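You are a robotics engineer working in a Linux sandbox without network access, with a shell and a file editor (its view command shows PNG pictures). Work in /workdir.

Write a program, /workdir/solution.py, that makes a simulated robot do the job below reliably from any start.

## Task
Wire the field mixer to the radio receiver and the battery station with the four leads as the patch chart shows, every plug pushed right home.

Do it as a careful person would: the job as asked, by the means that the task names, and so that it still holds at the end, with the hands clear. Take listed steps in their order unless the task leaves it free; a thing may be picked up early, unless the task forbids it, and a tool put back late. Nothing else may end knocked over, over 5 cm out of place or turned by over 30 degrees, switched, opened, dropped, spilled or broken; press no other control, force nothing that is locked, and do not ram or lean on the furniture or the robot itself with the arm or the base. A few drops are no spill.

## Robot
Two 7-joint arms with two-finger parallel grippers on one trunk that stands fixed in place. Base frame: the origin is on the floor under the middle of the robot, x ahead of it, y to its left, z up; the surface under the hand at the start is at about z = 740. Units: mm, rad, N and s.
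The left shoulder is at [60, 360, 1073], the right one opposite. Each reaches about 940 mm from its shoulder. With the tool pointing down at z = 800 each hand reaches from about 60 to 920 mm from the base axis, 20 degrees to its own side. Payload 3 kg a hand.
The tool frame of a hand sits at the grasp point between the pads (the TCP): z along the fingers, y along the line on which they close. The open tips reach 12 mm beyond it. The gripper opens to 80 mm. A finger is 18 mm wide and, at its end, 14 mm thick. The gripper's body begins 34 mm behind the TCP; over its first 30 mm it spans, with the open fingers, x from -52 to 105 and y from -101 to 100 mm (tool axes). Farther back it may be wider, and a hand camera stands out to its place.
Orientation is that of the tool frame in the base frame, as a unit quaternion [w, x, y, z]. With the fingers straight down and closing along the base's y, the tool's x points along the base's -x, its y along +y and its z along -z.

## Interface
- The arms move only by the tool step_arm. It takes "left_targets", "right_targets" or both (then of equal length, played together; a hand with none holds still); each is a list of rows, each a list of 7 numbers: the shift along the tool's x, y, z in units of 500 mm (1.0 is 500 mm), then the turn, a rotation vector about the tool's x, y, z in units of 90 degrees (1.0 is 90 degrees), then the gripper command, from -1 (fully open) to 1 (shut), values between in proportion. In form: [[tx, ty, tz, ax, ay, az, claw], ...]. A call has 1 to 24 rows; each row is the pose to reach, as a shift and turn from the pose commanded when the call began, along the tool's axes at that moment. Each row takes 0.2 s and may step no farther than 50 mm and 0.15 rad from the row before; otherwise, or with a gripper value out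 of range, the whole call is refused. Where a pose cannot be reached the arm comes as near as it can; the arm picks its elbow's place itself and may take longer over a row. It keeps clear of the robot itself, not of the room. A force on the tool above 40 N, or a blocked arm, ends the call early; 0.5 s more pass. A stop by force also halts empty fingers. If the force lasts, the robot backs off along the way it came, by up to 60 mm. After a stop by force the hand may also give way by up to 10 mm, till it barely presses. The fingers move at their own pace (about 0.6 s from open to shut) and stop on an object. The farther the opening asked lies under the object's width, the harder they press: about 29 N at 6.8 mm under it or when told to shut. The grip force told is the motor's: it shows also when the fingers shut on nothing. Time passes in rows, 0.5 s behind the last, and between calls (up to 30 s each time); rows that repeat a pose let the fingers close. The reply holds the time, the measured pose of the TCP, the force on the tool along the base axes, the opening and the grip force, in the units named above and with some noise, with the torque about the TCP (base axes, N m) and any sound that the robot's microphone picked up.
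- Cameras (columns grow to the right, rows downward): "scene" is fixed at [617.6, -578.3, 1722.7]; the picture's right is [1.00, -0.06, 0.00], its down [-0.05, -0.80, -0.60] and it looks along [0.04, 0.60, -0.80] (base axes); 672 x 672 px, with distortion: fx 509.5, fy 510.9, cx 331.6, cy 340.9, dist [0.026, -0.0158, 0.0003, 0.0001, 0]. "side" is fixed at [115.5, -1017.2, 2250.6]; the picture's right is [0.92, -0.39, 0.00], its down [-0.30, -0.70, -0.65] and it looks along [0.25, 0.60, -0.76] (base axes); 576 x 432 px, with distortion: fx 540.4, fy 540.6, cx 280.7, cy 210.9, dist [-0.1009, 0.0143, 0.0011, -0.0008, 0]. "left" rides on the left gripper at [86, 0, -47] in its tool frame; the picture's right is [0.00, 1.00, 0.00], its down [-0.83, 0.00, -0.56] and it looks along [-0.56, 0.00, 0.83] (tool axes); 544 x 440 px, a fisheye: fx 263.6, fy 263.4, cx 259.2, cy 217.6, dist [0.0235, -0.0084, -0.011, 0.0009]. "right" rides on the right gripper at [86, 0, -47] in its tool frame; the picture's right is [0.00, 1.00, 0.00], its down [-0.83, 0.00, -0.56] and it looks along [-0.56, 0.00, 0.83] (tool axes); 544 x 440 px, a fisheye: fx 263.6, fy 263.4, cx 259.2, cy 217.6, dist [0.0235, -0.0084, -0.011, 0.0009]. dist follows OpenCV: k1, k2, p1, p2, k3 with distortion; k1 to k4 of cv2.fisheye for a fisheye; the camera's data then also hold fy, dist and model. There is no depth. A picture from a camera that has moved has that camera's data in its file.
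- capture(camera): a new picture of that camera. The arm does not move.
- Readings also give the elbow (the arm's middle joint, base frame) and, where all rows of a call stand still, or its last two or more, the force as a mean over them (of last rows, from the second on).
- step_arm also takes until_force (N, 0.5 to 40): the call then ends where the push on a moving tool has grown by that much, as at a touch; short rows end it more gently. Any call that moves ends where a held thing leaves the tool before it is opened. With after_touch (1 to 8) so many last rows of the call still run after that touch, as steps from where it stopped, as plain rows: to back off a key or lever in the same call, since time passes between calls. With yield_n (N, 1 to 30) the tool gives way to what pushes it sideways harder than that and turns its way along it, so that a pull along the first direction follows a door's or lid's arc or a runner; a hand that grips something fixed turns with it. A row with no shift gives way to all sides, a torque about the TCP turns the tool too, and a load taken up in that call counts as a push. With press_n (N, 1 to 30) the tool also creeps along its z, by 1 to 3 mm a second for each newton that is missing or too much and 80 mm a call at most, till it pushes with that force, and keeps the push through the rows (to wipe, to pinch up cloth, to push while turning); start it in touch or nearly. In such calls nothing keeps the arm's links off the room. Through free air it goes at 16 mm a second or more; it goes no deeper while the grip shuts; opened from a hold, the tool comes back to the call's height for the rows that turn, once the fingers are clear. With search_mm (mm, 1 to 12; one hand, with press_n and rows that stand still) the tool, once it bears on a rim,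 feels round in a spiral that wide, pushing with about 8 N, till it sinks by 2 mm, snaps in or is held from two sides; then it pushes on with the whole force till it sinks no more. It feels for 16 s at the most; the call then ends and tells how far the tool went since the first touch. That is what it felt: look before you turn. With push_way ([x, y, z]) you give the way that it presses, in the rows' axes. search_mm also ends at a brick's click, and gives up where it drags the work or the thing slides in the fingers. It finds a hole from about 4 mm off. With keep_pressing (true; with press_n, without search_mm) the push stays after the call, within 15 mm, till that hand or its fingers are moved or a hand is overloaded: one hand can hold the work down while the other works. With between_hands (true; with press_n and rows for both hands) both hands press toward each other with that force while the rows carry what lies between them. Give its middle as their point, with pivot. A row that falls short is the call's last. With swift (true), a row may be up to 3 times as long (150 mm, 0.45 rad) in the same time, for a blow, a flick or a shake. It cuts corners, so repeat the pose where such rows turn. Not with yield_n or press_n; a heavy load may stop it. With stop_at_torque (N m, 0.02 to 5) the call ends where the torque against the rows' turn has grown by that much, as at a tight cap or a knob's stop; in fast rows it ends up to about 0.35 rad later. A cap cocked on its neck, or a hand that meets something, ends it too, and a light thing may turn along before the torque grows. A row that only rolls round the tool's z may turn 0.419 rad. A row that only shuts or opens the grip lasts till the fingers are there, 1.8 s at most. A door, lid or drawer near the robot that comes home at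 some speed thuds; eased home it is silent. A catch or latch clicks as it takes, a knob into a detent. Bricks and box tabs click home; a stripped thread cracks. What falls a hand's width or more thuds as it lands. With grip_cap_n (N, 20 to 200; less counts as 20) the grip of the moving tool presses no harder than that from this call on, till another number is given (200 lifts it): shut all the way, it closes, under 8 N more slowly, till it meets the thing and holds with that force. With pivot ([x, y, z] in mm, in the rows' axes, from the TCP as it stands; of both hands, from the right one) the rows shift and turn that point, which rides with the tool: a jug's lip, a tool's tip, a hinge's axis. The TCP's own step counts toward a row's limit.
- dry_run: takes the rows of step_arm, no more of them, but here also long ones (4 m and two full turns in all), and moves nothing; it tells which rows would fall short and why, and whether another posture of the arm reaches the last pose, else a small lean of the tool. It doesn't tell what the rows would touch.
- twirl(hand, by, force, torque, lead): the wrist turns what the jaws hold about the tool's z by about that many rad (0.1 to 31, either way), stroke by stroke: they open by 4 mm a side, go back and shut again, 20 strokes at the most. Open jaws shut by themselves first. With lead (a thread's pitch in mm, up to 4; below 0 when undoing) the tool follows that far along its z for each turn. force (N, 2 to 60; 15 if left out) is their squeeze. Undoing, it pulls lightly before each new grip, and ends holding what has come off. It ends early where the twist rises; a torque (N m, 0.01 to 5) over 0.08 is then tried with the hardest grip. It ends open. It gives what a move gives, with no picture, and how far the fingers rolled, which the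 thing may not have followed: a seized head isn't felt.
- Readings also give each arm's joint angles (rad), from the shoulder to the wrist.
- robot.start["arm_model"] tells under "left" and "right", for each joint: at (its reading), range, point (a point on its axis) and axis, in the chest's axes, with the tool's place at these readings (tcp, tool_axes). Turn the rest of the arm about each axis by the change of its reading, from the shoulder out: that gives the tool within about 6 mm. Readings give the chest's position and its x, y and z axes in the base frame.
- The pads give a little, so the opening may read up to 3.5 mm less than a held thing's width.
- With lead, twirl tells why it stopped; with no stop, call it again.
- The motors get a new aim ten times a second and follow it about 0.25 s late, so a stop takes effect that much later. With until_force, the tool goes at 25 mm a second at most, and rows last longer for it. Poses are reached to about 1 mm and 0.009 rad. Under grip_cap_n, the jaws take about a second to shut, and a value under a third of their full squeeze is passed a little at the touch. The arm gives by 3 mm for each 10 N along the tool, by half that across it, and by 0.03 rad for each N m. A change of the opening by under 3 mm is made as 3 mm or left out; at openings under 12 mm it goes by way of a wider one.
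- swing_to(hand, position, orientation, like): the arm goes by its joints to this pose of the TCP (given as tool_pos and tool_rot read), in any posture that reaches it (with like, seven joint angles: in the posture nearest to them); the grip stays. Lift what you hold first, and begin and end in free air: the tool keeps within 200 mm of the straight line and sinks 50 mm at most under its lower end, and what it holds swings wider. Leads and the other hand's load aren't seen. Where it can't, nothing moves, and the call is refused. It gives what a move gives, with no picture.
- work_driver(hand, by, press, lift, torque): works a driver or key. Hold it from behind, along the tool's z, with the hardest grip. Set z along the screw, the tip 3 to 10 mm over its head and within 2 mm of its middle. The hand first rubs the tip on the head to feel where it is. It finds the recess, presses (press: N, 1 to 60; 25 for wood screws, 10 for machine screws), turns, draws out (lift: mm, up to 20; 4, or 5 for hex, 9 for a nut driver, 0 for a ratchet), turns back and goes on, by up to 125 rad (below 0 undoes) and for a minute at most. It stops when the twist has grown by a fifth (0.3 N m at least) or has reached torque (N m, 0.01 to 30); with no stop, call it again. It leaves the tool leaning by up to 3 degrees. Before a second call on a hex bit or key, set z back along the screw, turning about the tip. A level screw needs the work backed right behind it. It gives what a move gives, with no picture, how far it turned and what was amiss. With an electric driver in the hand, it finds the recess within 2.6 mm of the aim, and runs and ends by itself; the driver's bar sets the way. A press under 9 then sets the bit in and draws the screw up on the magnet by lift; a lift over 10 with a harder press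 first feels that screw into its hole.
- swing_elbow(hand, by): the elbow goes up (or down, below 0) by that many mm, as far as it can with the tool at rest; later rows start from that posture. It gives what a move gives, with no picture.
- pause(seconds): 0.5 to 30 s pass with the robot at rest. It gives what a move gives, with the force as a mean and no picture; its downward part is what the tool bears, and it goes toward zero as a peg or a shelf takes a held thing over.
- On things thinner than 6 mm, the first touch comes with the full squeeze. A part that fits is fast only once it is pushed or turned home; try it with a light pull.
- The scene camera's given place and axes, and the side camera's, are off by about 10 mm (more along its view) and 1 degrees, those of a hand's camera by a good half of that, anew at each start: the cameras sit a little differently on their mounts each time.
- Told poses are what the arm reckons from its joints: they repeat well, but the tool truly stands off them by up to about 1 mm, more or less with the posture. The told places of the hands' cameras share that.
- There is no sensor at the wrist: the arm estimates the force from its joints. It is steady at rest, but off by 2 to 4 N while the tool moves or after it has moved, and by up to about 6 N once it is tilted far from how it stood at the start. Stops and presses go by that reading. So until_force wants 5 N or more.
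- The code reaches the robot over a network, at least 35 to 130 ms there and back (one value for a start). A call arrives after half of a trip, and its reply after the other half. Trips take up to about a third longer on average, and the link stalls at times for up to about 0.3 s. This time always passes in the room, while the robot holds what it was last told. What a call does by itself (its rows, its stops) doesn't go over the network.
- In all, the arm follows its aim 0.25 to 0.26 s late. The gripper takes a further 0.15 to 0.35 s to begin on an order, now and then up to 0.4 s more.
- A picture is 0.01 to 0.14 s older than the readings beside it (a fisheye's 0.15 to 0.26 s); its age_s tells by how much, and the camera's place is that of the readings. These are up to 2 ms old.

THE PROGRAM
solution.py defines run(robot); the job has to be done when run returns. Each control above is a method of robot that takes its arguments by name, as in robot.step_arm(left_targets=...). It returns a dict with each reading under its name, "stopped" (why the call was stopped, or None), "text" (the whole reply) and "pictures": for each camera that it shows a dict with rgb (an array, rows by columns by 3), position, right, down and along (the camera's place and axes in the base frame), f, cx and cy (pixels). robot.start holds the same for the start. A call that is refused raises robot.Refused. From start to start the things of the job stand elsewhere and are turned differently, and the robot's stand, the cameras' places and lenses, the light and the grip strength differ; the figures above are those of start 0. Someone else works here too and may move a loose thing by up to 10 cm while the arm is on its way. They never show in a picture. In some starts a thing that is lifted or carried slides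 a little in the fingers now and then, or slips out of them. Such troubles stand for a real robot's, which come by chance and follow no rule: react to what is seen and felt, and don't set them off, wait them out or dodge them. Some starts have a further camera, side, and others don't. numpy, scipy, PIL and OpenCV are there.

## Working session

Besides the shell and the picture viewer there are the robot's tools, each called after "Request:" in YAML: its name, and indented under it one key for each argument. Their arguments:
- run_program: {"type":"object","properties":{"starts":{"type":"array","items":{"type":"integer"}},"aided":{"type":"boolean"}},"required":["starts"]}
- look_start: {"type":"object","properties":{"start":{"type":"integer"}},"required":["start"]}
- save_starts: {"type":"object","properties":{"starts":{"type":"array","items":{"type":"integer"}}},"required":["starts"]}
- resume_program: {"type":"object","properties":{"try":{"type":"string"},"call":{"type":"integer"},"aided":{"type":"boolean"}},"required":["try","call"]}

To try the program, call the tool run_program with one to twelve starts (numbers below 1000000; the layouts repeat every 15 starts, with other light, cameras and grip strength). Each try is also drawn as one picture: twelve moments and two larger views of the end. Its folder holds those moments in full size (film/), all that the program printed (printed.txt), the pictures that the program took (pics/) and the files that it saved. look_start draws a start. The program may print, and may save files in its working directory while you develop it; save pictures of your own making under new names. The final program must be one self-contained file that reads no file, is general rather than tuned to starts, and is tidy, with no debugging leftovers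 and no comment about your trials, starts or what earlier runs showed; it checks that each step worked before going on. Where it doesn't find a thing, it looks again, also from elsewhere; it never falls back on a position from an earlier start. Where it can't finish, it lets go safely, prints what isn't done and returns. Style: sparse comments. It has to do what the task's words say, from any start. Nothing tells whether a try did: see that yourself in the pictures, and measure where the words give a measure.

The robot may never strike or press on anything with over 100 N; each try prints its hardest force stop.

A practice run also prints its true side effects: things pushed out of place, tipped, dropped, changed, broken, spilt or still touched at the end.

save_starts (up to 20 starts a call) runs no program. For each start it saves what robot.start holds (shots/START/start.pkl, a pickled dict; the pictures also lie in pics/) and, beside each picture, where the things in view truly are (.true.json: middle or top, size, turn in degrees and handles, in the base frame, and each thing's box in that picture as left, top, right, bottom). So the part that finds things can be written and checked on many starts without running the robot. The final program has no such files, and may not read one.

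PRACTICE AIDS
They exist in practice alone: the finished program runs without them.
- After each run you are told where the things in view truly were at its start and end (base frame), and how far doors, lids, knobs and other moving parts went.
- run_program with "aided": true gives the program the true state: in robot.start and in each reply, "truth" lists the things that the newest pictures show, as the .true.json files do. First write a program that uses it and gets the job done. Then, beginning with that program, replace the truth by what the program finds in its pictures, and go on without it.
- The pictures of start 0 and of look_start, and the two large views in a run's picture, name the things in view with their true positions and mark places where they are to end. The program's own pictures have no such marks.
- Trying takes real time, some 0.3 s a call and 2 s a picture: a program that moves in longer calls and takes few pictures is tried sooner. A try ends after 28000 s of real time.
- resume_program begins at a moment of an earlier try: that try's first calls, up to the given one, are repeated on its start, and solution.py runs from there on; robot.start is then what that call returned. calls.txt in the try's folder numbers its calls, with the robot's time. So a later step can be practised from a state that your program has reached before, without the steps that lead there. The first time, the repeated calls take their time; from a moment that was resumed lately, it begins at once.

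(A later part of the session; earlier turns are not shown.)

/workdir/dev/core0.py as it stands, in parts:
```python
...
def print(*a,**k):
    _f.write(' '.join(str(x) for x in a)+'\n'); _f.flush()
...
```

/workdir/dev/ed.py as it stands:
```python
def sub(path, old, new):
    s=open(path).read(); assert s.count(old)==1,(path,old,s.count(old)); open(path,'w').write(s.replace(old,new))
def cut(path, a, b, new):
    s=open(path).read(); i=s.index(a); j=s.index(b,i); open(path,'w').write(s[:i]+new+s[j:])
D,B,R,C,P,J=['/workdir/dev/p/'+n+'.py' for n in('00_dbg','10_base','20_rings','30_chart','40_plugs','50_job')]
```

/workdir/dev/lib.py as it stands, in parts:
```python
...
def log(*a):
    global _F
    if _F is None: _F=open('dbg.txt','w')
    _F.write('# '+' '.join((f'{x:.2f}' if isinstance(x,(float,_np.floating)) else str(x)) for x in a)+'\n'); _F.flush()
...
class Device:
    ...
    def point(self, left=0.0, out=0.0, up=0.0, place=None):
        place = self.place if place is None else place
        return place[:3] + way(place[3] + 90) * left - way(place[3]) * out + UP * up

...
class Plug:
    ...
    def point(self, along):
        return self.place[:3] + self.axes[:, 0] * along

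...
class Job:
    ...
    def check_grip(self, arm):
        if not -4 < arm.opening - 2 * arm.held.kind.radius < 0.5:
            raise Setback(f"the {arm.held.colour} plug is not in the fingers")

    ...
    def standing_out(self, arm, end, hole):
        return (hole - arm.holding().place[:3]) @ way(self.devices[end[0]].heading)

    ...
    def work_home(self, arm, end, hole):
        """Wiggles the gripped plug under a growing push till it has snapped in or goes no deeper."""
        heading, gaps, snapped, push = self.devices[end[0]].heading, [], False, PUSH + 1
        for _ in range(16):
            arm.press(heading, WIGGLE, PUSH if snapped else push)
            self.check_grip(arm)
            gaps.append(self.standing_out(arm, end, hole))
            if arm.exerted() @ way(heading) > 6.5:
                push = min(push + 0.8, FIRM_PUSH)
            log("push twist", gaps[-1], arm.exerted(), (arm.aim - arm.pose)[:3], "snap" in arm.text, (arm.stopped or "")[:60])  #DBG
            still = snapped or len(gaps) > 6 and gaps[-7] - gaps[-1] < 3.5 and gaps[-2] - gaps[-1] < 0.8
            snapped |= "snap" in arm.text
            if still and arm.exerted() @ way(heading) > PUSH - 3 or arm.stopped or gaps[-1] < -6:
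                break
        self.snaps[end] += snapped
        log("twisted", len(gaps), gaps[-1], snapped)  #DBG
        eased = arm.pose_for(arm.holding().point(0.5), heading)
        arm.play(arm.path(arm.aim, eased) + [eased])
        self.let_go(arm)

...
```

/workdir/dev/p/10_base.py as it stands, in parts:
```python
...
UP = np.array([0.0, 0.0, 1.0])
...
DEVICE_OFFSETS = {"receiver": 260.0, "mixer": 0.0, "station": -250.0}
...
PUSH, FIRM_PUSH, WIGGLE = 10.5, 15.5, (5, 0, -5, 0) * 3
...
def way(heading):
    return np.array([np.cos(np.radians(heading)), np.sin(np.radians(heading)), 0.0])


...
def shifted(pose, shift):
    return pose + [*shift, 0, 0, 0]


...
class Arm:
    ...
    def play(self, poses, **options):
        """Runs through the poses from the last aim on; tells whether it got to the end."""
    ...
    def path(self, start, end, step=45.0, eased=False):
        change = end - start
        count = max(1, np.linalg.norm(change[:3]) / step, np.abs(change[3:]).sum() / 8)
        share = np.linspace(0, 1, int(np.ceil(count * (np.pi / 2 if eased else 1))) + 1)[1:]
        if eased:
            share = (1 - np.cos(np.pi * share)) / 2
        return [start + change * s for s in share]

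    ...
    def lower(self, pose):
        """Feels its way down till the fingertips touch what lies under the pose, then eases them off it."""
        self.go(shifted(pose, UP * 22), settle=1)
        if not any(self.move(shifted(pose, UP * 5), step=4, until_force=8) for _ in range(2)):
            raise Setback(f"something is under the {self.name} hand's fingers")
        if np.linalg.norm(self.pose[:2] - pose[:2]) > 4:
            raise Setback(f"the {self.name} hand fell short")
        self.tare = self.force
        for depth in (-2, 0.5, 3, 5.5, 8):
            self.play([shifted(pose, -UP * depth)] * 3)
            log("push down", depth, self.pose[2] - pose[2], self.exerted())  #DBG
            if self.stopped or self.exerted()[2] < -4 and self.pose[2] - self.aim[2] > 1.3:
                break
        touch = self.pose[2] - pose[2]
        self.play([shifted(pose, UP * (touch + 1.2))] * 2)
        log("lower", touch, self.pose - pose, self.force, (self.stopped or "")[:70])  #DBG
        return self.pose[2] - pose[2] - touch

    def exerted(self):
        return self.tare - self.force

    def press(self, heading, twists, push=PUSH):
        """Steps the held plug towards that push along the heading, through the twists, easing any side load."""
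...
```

View /workdir/runs/038_start1014/film.png

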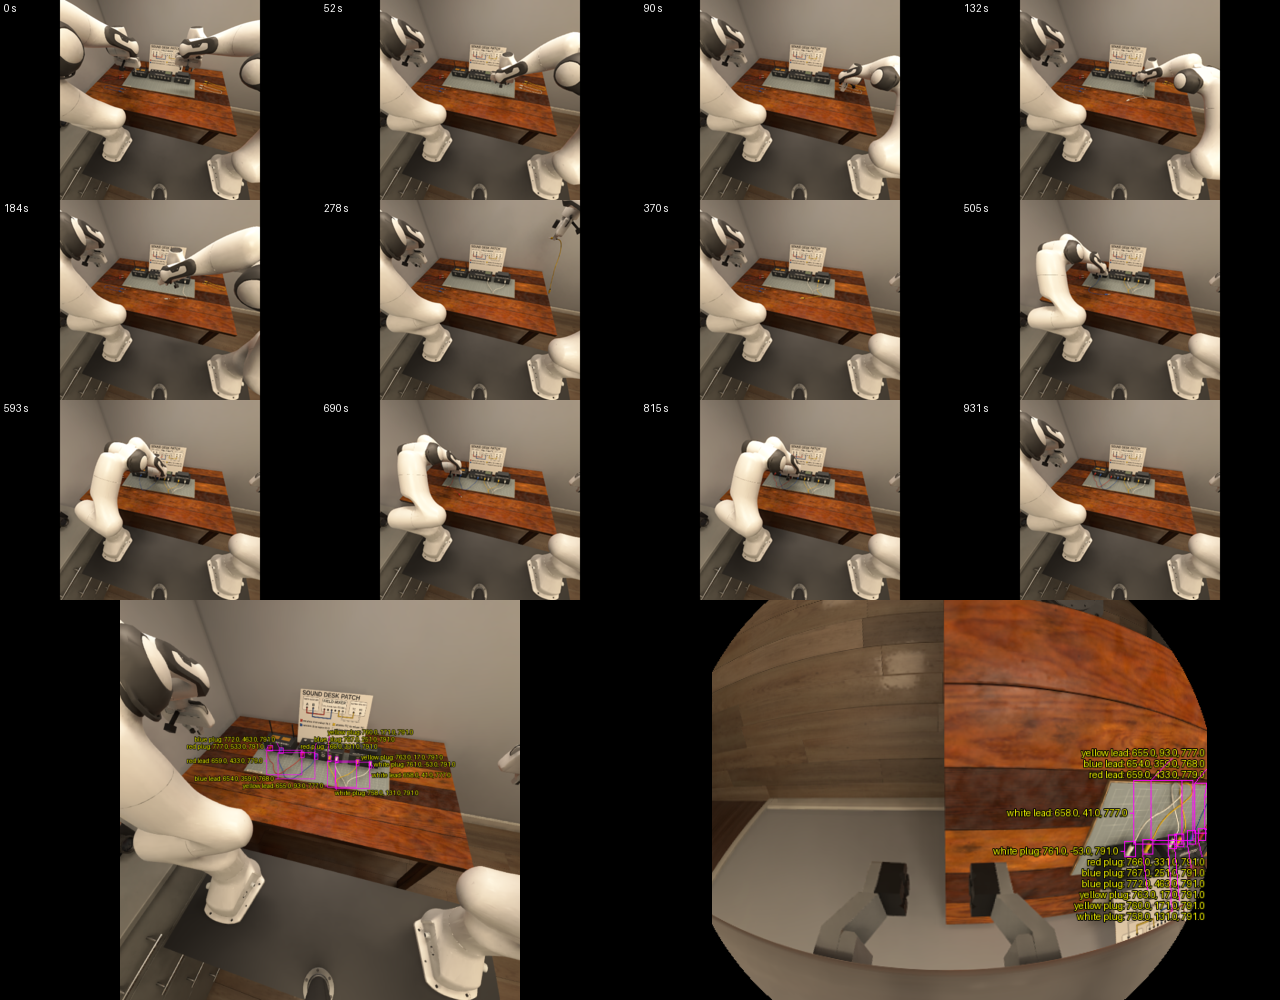

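```bash
cd /workdir/dev; grep -n -i "hold\|steady\|brace" old/p_ctx5/50_job.py | head -20; awk '/def (steady|brace|hold_down|hold)\(/{on=1} on{print; n++} n>38{exit}' old/p_ctx5/50_job.py
```

```text
43:        """The arm that leaves room for the other to hold the device down."""
189:    def check_hold(self, arm, view):
200:        log("held", seen.place, "share", share, "rise", rise, "tilt", tilt, arm.opening, true_offset(arm.holding()))  #DBG
274:        self.check_hold(arm, view)
297:            return (hole - arm.holding().place[:3]) @ inward
320:            holder = self.other(arm)
322:                self.hold_down(holder, end)
325:                holder.move(shifted(holder.pose, UP * 60 + way(holder.pose[3]) * 50), step=15)
326:                self.park(holder)
331:    def hold_down(self, arm, end):
333:        device, (apart, lean) = self.devices[end[0]], HOLDS[end[0]]
346:        log("hold", arm.pose - pose, arm.exerted(), (arm.aim - arm.pose)[:3], arm.spare_reach(pose)); outside(arm, "hold")  #DBG
350:    def take_hold(self, arm, end):
371:        arm.look("regrip"); log("levelled", arm.exerted(), true_offset(arm.holding()))  #DBG
374:        """Works a jack past the spring with one finger behind its barrel, while the other holds the device's top."""
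404:        self.take_hold(arm, end)
    def hold_down(self, arm, end):
        """Presses the shut fingers on the front of the device's top, beside the hand that pushes."""
        device, (apart, lean) = self.devices[end[0]], HOLDS[end[0]]
        heading = device.heading + 90 * arm.side
        point = device.point(SOCKETS[end[0]][end[1]] + apart * arm.side, -12, TOPS[end[0]] + fingertip_drop(lean) - 2)
        pose = pose_at(point, heading, -lean)
        arm.width = 0
        self.hop(arm, shifted(pose, UP * 60 + way(heading) * 50))
        arm.go(shifted(pose, UP * 3), step=15, settle=2)
        arm.tare = arm.force
        arm.play(arm.path(arm.aim, shifted(pose, -UP * 7), step=1))
        for _ in range(8):
            if arm.stopped or arm.exerted()[2] < -22:
                break
            arm.press(-UP * 26 - way(device.heading) * 4)
        log("hold", arm.pose - pose, arm.exerted(), (arm.aim - arm.pose)[:3], arm.spare_reach(pose)); outside(arm, "hold")  #DBG
        if arm.exerted()[2] > -12 or abs(arm.pose[2] - pose[2]) > 8:
            raise Setback(f"the {device.name} could not be held down")

    def take_hold(self, arm, end):
        """Grips a plug that droops out of its socket, leaning as far as the reach asks, and sets it level."""
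        colour, gap, heading = self.colour_of(end), self.gaps[end], self.devices[end[0]].heading
        front = self.socket(end, gap)
        for share in np.linspace(0, 1, 9):
            held, twist = Plug(colour, [0, 0, -3, 0, -24 * share]), -28 * share * arm.side
            held.place[:3] = held.point(GRIP_BACK + 3 * share)
            grasp = arm.pose_for(front, heading, twist, held)
            if arm.spare_reach(grasp) > 16:
                break
        arm.width = 26
        arm.go(shifted(grasp, -30 * attitude(grasp)[:, 2]), step=20, settle=1)
        arm.go(grasp, step=6, settle=2)
        log("regrip", share, arm.spare_reach(grasp), arm.pose - grasp, arm.force)  #DBG
        arm.tare = arm.force
        arm.grip(0)
        plug = Plug(colour, [*self.socket(end), heading, 14 / max(held.kind.pin - gap, 3)])
        plug.place[:3] = plug.point(-gap)
        arm.held = plug.carried(arm.pose, IN_HAND)
        self.check_grip(arm)
```

```bash
cd /workdir; for d in runs/038_start* ; do echo -n "$(basename $d) "; awk '/^# =====/{cur=$0} /^# dev/ && cur~/receiver/{gsub(/[\[\]]/,""); printf "(%.0f %.0f %.1f) ",$3,$4,$6} END{print ""}' $d/dbg.txt; done; awk '/===== advance \[\(.receiver., .A.\)\]/{on=1} on&&/^t /{print}' runs/038_start1014/dbg.txt | sed -n 30,56p | cut -c1-130
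```

```text
038_start10115 (707 524 -3.3) (708 523 -3.0) (708 523 -3.0) (710 524 -3.3) 
038_start1014 (764 491 0.9) (765 491 1.0) (765 491 1.0) (776 496 -1.6) (779 498 -3.4) 
038_start11126 (697 485 -0.2) (698 485 0.1) (698 484 0.1) (699 486 -0.5) 
038_start12130 (763 532 -0.7) (764 532 -0.6) (764 532 -0.8) (766 533 -1.3) 
038_start2031 (675 486 0.7) (677 485 1.4) (677 484 1.5) (678 485 1.4) 
038_start3042 (686 549 -0.5) (688 548 -0.1) (688 548 -0.1) (690 550 -1.2) 
038_start4057 (709 503 1.1) (708 503 1.0) (710 503 1.1) (709 502 1.2) (711 503 1.1) 
038_start5061 (676 485 0.6) (677 484 1.3) (677 484 1.4) (678 485 1.0) 
038_start6072 (688 551 -1.0) (689 550 -0.3) (689 549 -0.3) (691 550 -0.7) 
038_start7088 (761 455 -1.7) (762 456 -1.7) (762 455 -1.7) (763 457 -2.2) 
038_start8094 (766 490 1.0) (766 490 1.2) (767 490 1.2) (768 490 0.8) 
038_start9103 (700 535 2.4) (701 535 2.6) (701 534 2.5) (702 535 2.4) 
t 669.7 l [725.   526.   797.6    1.05   7.91  -0.3 ] e[-0.31  0.06 -0.32] F[-3.4 -1.6  1.6] op 12.7 q[-17, 43, 3, 101, 0, 29, -14
t 670.9 l [725.8  526.2  797.7    1.05   7.91  -0.3 ] e[-1.57  0.22 -0.22] F[-4.9 -0.4  0.4] op 12.7 q[-17, 43, 3, 100, 0, 29, -14
t 672.1 l [728.5  526.   797.8    1.05   7.68  -0.19] e[-0.5  -0.14 -0.68] F[-1.1 -1.1 -2. ] op 12.7 q[-17, 43, 3, 100, 0, 30, -14
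t 673.3 l [731.1  526.1  798.     1.05   7.68  -0.19] e[-0.4  -0.08 -0.48] F[-0.6 -2.3 -2.1] op 12.7 q[-17, 44, 3, 99, 0, 30, -14]
t 676.7 l [733.2  526.8  798.5    0.82   7.45  -0.28] e[-0.8   0.59  0.02] F[-6.   0.2 -2.6] op 12.7 q[-17, 44, 3, 98, 0, 31, -14]
t 680.1 l [734.4  527.1  798.6    1.05   7.68  -0.3 ] e[-1.2   0.76  0.1 ] F[-7.   0.2 -3.3] op 12.7 q[-17, 44, 3, 98, 0, 31, -14]
t 683.5 l [735.5  527.8  798.3    1.05   7.79  -0.3 ] e[-1.65  1.32 -0.15] F[-6.8 -0.9 -1.9] op 12.7 q[-17, 44, 3, 98, 0, 31, -14]
t 687.0 l [737.1  528.3  798.3    0.93   7.79  -0.18] e[-1.88  1.79 -0.15] F[-7.1  1.5 -1.6] op 12.7 q[-17, 44, 3, 97, 0, 31, -14]
t 690.4 l [738.6  529.3  798.2    1.06   7.79  -0.42] e[-2.35  2.31 -0.45] F[-5.4  1.3 -4.1] op 12.7 q[-17, 45, 3, 97, 0, 31, -14]
t 693.8 l [740.6  529.5  798.1    0.82   7.57  -0.28] e[-2.81  2.07 -0.34] F[-10.6   1.7   1.3] op 12.7 q[-17, 45, 3, 96, 0, 32, -
t 697.2 l [742.2  529.9  798.3    0.71   7.56  -0.39] e[-2.42  1.86 -0.97] F[-8.8  0.1 -3.5] op 12.7 q[-17, 45, 3, 95, 0, 32, -14]
t 700.6 l [743.9  529.8  798.2    0.92   7.68  -0.06] e[-2.66  1.61 -1.01] F[-5.7  0.5 -4.5] op 12.7 q[-17, 45, 3, 95, -1, 32, -14
t 704.0 l [746.4  530.5  798.3    0.82   7.57  -0.28] e[-2.66  2.03 -0.66] F[-13.3   1.9  -0.1] op 12.7 q[-17, 46, 3, 94, 0, 33, -
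t 707.4 l [747.4  530.6  798.3    0.7    7.57  -0.16] e[-2.32  1.51 -1.17] F[-6.9  1.  -3.9] op 12.7 q[-17, 46, 3, 94, -1, 33, -14
t 710.9 l [749.8  531.2  798.5    0.71   7.45  -0.39] e[-2.41  1.74 -0.81] F[-8.7 -0.5 -2.4] op 12.7 q[-17, 46, 3, 93, 0, 33, -14]
t 711.9 l [749.8  531.2  798.4    0.71   7.56  -0.39] e[-0.43  0.14  0.11] F[-6.  -2.  -1.6] op 12.7 q[-17, 46, 3, 93, 0, 33, -14]
t 713.9 l [749.8  531.3  798.5    0.37   7.68  -0.37] e[-0.43  0.24  0.21] F[-0.1 -1.9 -1.8] op 23.9 q[-17, 46, 3, 93, 0, 33, -14]
t 715.1 l [745.2  530.6  832.3    0.95   7.68  -0.52] e[ 0.08 -0.9  -0.89] F[ 1.3  0.6 -1.2] op 23.9 q[-17, 42, 3, 96, 0, 35, -14]
t 716.8 l [729.4 526.6 866.4   0.9  18.3   0.2] e[0.81 0.65 0.51] F[ 3.   0.5 -0.3] op 26.8 q[-20, 34, 6, 109, 2, 20, -17] ['head 
t 718.5 l [739.4  531.4  823.8   -1.28   7.79   0.2 ] e[-0.86 -0.72 -0.43] F[ 1.1 -0.7 -1.3] op 26.8 q[-18, 42, 4, 97, -1, 34, -16
t 720.6 l [744.4  532.6  795.1   -1.82   8.04  -0.33] e[-0.03  0.6   0.58] F[0.1 0.3 0.1] op 26.8 q[-18, 46, 4, 95, -1, 32, -17] [
t 721.6 l [744.3  532.6  795.2   -1.82   8.04  -0.33] e[-0.13  0.6   0.68] F[0.  0.5 0.2] op 12.7 q[-18, 46, 4, 95, -1, 32, -17] [
t 722.8 l [744.2  532.7  795.6   -2.06   7.45  -0.1 ] e[-0.16  0.13 -0.02] F[-0.5 -0.1  0.3] op 12.7 q[-18, 46, 4, 94, -1, 32, -17
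t 726.4 l [745.5  532.8  795.9   -2.29   7.11  -0.09] e[-1.36  0.3   0.28] F[-4.4 -1.7  0. ] op 12.7 q[-18, 46, 4, 94, -1, 33, -17
t 729.8 l [746.7  532.8  795.5   -2.06   7.34  -0.1 ] e[-2.17  0.64 -0.11] F[-5.  -0.1  0.7] op 12.7 q[-18, 47, 4, 94, -1, 33, -17
t 733.2 l [749.5  533.1  795.5   -2.28   7.23  -0.32] e[-1.2   0.99 -0.11] F[-2.6 -1.8  0. ] op 12.7 q[-18, 47, 4, 93, -1, 34, -17
t 736.6 l [752.4  532.8  795.4   -2.05   7.34  -0.21] e[-0.8   0.76 -0.21] F[-2.4  0.4 -0.8] op 12.7 q[-18, 47, 4, 92, -1, 34, -17
```

```bash
cd /workdir; cat > dev/drift.py <<'E'
import sys,glob,re,numpy as np
for d in sorted(glob.glob(f'runs/{sys.argv[1]}_start*')):
    out=[];pose=None;blk=[];hole=None
    for l in open(d+'/dbg.txt'):
        if l.startswith('t '): pose=np.array(re.search(r'\[(.*?)\]',l).group(1).split(),float)
        elif l.startswith('# push twist'): blk.append(pose)
        elif l.startswith('# twisted'):
            b=np.array(blk); h=np.radians(b[0,3]); s=(b[:,:2]-b[0,:2])@[-np.sin(h),np.cos(h)]
            out.append(f'{s[np.abs(s).argmax()]:.1f}'); blk=[]
    print(d[9:],*out)
E
python dev/drift.py 038; python dev/drift.py 036
```

```text
start10115 -0.7 -0.2 -0.3 -0.2 -0.4 0.2 0.7 0.5
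start1014 -0.2 -0.1 -0.5 0.2 0.2 0.3 4.2 1.9 -0.4
start11126 -0.3 -0.2 0.2 0.1 -0.6 -0.3 0.5 0.3
start12130 -0.8 -0.2 -0.5 -0.2 -0.4 -0.4 0.7 0.3
start2031 -0.4 -0.1 -0.3 -0.2 -0.7 -0.3 0.2 0.6
start3042 -0.2 -0.4 0.3 0.2 -0.8 -0.4 1.5 -0.3
start4057 -0.1 -0.2 0.6 -0.2 0.4 -0.4 0.3 0.5
start5061 -0.6 -0.4 0.3 -0.5 -0.8 0.4 0.4 -0.2
start6072 -0.2 -1.5 -0.3 -0.0 -1.0 -0.5 0.4 0.3
start7088 -0.1 -0.2 -0.5 0.3 -0.4 -0.3 0.7 0.3
start8094 -0.8 0.1 -0.4 0.2 -0.4 0.4 0.5 -0.3
start9103 -0.7 -0.1 -0.3 -0.4 -0.5 -0.4 0.3 0.3
start35 -0.6 0.3 0.3 -0.2 -0.2 0.4 -0.5 0.3 0.5
start45 0.1 -0.4 -0.1 0.1 -0.3 0.3 -1.5 -0.4 0.3 -0.3 0.9 -0.2
start46 -0.1 -0.6 -0.3 -0.3 -1.1 0.5 0.9 0.5
start47 -0.8 0.4 0.4 -0.3 -0.6 -0.3 -0.3 -0.4
start49 -0.2 0.2 -0.3 -0.3 -1.2 -0.4 1.1 -0.3
start54 -0.9 -0.4 -0.5 0.2 -0.4 -0.2 -2.5 -1.3 -0.3 0.2 0.2 -0.9 -0.3 -0.4 -0.4 0.4 2.5 -0.4
start58 -0.2 -0.2 0.5 -0.3 -1.8 0.5 0.5 -0.3
start59 -0.7 0.2 0.2 -0.4 -0.2 0.6 -0.5 -0.2 0.3 0.3
start63
start66 -0.5 -0.9 -0.4 -1.5 -0.2 0.2 0.4 -0.3 -0.2 -0.7 0.3 -0.3
start67 0.5 -0.3 0.4 -0.2 -0.5 0.5 0.5 -0.2
start71 -1.2 0.5 0.3 0.4 0.4 0.3 -4.0 0.2 -0.4 0.3 0.9
```

```bash
cd /workdir; for s in 2031 3042 4057 8094 11126; do grep -n -i -B4 -A2 "stopped\b.*force\|above 40\|stop.*force" runs/038_start$s/dbg.txt | cut -c1-200 | sed 's/q\[[^]]*\]//' | head -16; echo; done | head -70
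```

```text
562-t 626.1 l [424.4  304.8  775.3  -98.21   8.05   0.01] e[ 0.22 -0.54  0.58] F[-1.2 -0.1  0.5] op 28.1  
563-t 627.7 l [423.6  305.4  757.8  -97.63   7.97  -0.12] e[-0.58  0.06  0.08] F[-1.1  0.9  0.8] op 28.1  
564-t 628.9 l [423.4  305.5  755.   -97.63   7.97  -0.12] e[-0.78  0.16  0.28] F[-1.   0.8  0.8] op 28.1  
565-# push down -2 2.28 [-0.1  0.1  0. ]
566:t 629.9 l [423.3  305.5  753.6  -97.63   7.97  -0.12] e[-0.88  0.16  0.13] F[-0.9  0.7  0.7] op 28.1  ['stopped in row 2 (left hand): the force on the tool passed its
567-# push down 0.50 0.88 [-0.2  0.2  0.1]
568-t 630.9 l [424.8  305.2  754.7  -97.63   7.97  -0.12] e[ 0.62 -0.14 -0.1 ] F[-1.6  0.7  0.2] op 28.1  

168-t 201.7 l [424.9  160.   775.6   81.14   7.72   0.03] e[-0.34  0.29  0.24] F[ 0.2 -0.1 -1.1] op 31.9  
169-t 203.2 l [425.7  159.4  758.2   81.05   8.46   0.01] e[ 0.46 -0.31 -0.16] F[ 0.6  0.5 -1.3] op 31.9  
170-t 204.4 l [425.6  159.2  754.6   81.05   8.46   0.01] e[ 0.36 -0.51 -0.76] F[ 1.2  1.6 -0.4] op 31.9  
171-# push down -2 1.24 [-0.6 -1.1 -0.9]
172:t 205.5 l [425.1  160.7  753.1   81.05   8.46   0.01] e[-0.14  0.99 -1.01] F[-0.2 -0.8 -1.3] op 31.9  ['stopped in row 3 (left hand): the force on the tool passed it
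173-# push down 0.50 -0.26 [0.8 1.3 0. ]
174-t 206.5 l [425.7  159.5  754.8   81.13   7.8    0.12] e[ 0.46 -0.21  0.5 ] F[-1.   0.9 -1.2] op 31.9  

449-t 497.4 l [457.6  425.5  774.6   38.15   7.72  -0.12] e[ 0.15 -0.47  0.4 ] F[0.1 0.4 1.5] op 28.1  ['head pan, tilt: [0.241, 0.824]']
450-t 499.0 l [457.9  427.6  756.5   37.78   8.23  -0.03] e[ 0.45  1.63 -0.7 ] F[-2.1  1.   1.6] op 28.1  ['head pan, tilt: [0.241, 0.824]']
451-t 500.2 l [458.1  426.5  753.3   37.77   8.16   0.12] e[ 0.65  0.53 -0.9 ] F[-0.9  0.6  1.1] op 28.1  ['head pan, tilt: [0.241, 0.824]']
452-# push down -2 1.10 [-1.2  0.4  0.5]
453:t 501.3 l [458.2  426.5  752.9   37.78   8.23  -0.03] e[ 0.75  0.53 -0.05] F[-2.3  0.   1.5] op 28.1  ['head pan, tilt: [0.241, 0.824]', 'stopped in row 3 (left hand
454-# push down 0.50 0.70 [0.2 1.  0.1]
455-t 502.3 l [457.4  426.2  754.1   37.77   8.16   0.12] e[-0.05  0.23  0.  ] F[-0.9  0.   1.9] op 28.1  ['head pan, tilt: [0.241, 0.824]']

663-t 675.6 l [530.1  349.7  775.7  -97.32   7.96   0.02] e[ 0.26 -0.52  0.33] F[ 0.2 -1.7  1.5] op 28.1  
664-t 677.2 l [530.2  350.6  758.2  -97.32   7.96   0.02] e[ 0.36  0.38 -0.17] F[-1.1  0.8  1.1] op 28.1  
665-t 678.3 l [530.2  350.8  754.7  -97.32   7.96   0.02] e[ 0.36  0.58 -0.67] F[-1.4 -0.7  1.6] op 28.1  
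666-# push down -2 1.33 [ 0.3  1.5 -0.5]
667:t 679.3 l [529.9  350.6  753.6  -97.32   7.96   0.02] e[ 0.06  0.38 -0.52] F[-0.6 -2.   1.5] op 28.1  ['stopped in row 3 (left hand): the force on the tool passed 
668-# push down 0.50 0.23 [-0.5  2.8 -0.4]
669-t 680.2 l [529.7  350.6  754.8  -97.32   7.96   0.02] e[-0.14  0.38 -0.  ] F[-1.9 -2.6  0.3] op 28.1  

65-t 83.6 r [ 655.3  -304.4   774.9   116.22    7.83    0.01] e[-0.05  0.44  0.13] F[-0.5  0.6 -1.7] op 26.0  
66-t 85.2 r [ 655.6  -305.3   757.6   116.23    8.2    -0.16] e[ 0.25 -0.46 -0.17] F[ 0.9 -1.4 -0.1] op 26.0  
67-t 86.4 r [ 655.6  -305.4   754.4   116.23    8.2    -0.16] e[ 0.25 -0.56 -0.37] F[ 0.8  0.  -1.7] op 26.0  
68-# push down -2 1.63 [ 0.1 -1.4  1.6]
69:t 87.4 r [ 655.6  -305.4   753.2   116.22    8.24   -0.  ] e[ 0.25 -0.56 -0.32] F[ 0.1  0.8 -1.3] op 26.0  ['stopped in row 3 (right hand): the force on the tool passe
70-# push down 0.50 0.43 [ 0.8 -2.2  1.2]
71-t 88.4 r [ 655.4  -304.5   754.2   116.23    8.2    -0.16] e[ 0.05  0.34 -0.2 ] F[ 0.7 -0.4 -1.9] op 26.0  
--
463-t 510.3 l [454.8  326.8  773.8  -78.03   8.15  -0.04] e[ 0.42  0.46 -0.97] F[1.5 3.1 0.3] op 28.0  
464-t 511.9 l [454.9  326.4  758.1  -78.03   8.15  -0.04] e[0.52 0.06 0.33] F[0.7 1.3 2.8] op 28.0  
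465-t 513.2 l [454.9  326.4  755.7  -78.03   8.06  -0.11] e[0.52 0.06 0.93] F[0.6 2.7 2. ] op 28.0  
466-# push down -2 2.93 [ 0.1 -1.4  0.8]
467:t 514.2 l [454.6  326.6  753.2  -78.03   8.06  -0.11] e[ 0.22  0.26 -0.32] F[1.4 1.7 3.1] op 28.0  ['stopped in row 3 (left hand): the force on the tool passed its l
468-# push down 0.50 0.43 [-0.7 -0.4 -0.3]
469-t 515.2 l [454.8  326.5  753.9  -78.03   8.06  -0.11] e[ 0.42  0.16 -0.5 ] F[1.2 1.2 2.6] op 28.0  
```

```bash
cd /workdir/dev; python - <<'E'
from ed import *
cut(J,'''        heading, gaps, snapped, push = self.devices[end[0]].heading, [], False, PUSH + 1''','''        self.snaps[end] += snapped''','''        device, start = self.devices[end[0]], arm.pose
        shoved = np.linalg.norm(device.point() - self.board.point(DEVICE_OFFSETS[device.name])) > 25
        heading, gaps, snapped, push = device.heading, [], False, PUSH + 1
        for _ in range(16):
            arm.press(heading, WIGGLE, PUSH if snapped or shoved else push)
            self.check_grip(arm)
            gaps.append(self.standing_out(arm, end, hole))
            force = arm.exerted() @ way(heading)
            if force > 6.5:
                push = min(push + 0.8, FIRM_PUSH)
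            log("push twist", gaps[-1], arm.exerted(), (arm.aim - arm.pose)[:3], "snap" in arm.text, (arm.stopped or "")[:60])  #DBG
            still = snapped or len(gaps) > 6 and gaps[-7] - gaps[-1] < 3.5 and gaps[-2] - gaps[-1] < 0.8
            veered = abs((arm.pose - start)[:3] @ way(heading + 90)) > 2.8
            snapped |= "snap" in arm.text
            if still and force > PUSH - 3 or veered or arm.stopped or gaps[-1] < -6:
                break
''')
sub(J,'''till it has snapped in or goes no deeper."""''','''till it snaps in, goes no deeper or turns the device."""''')
sub(B,'''            self.play([shifted(pose, -UP * depth)] * 3)
''','''            deeper = shifted(pose, -UP * depth)
            self.play(self.path(self.aim, deeper, step=0.55) + [deeper] * 2)
''')
E
python build.py debug; python -c "
print([ (s,s%15) for s in (20010,21001,22007,23013,24004,25004,30000,31006,32012,33003,34009,35009)])"
```

```text
[(20010, 0), (21001, 1), (22007, 2), (23013, 3), (24004, 4), (25004, 14), (30000, 0), (31006, 1), (32012, 2), (33003, 3), (34009, 4), (35009, 14)]
```

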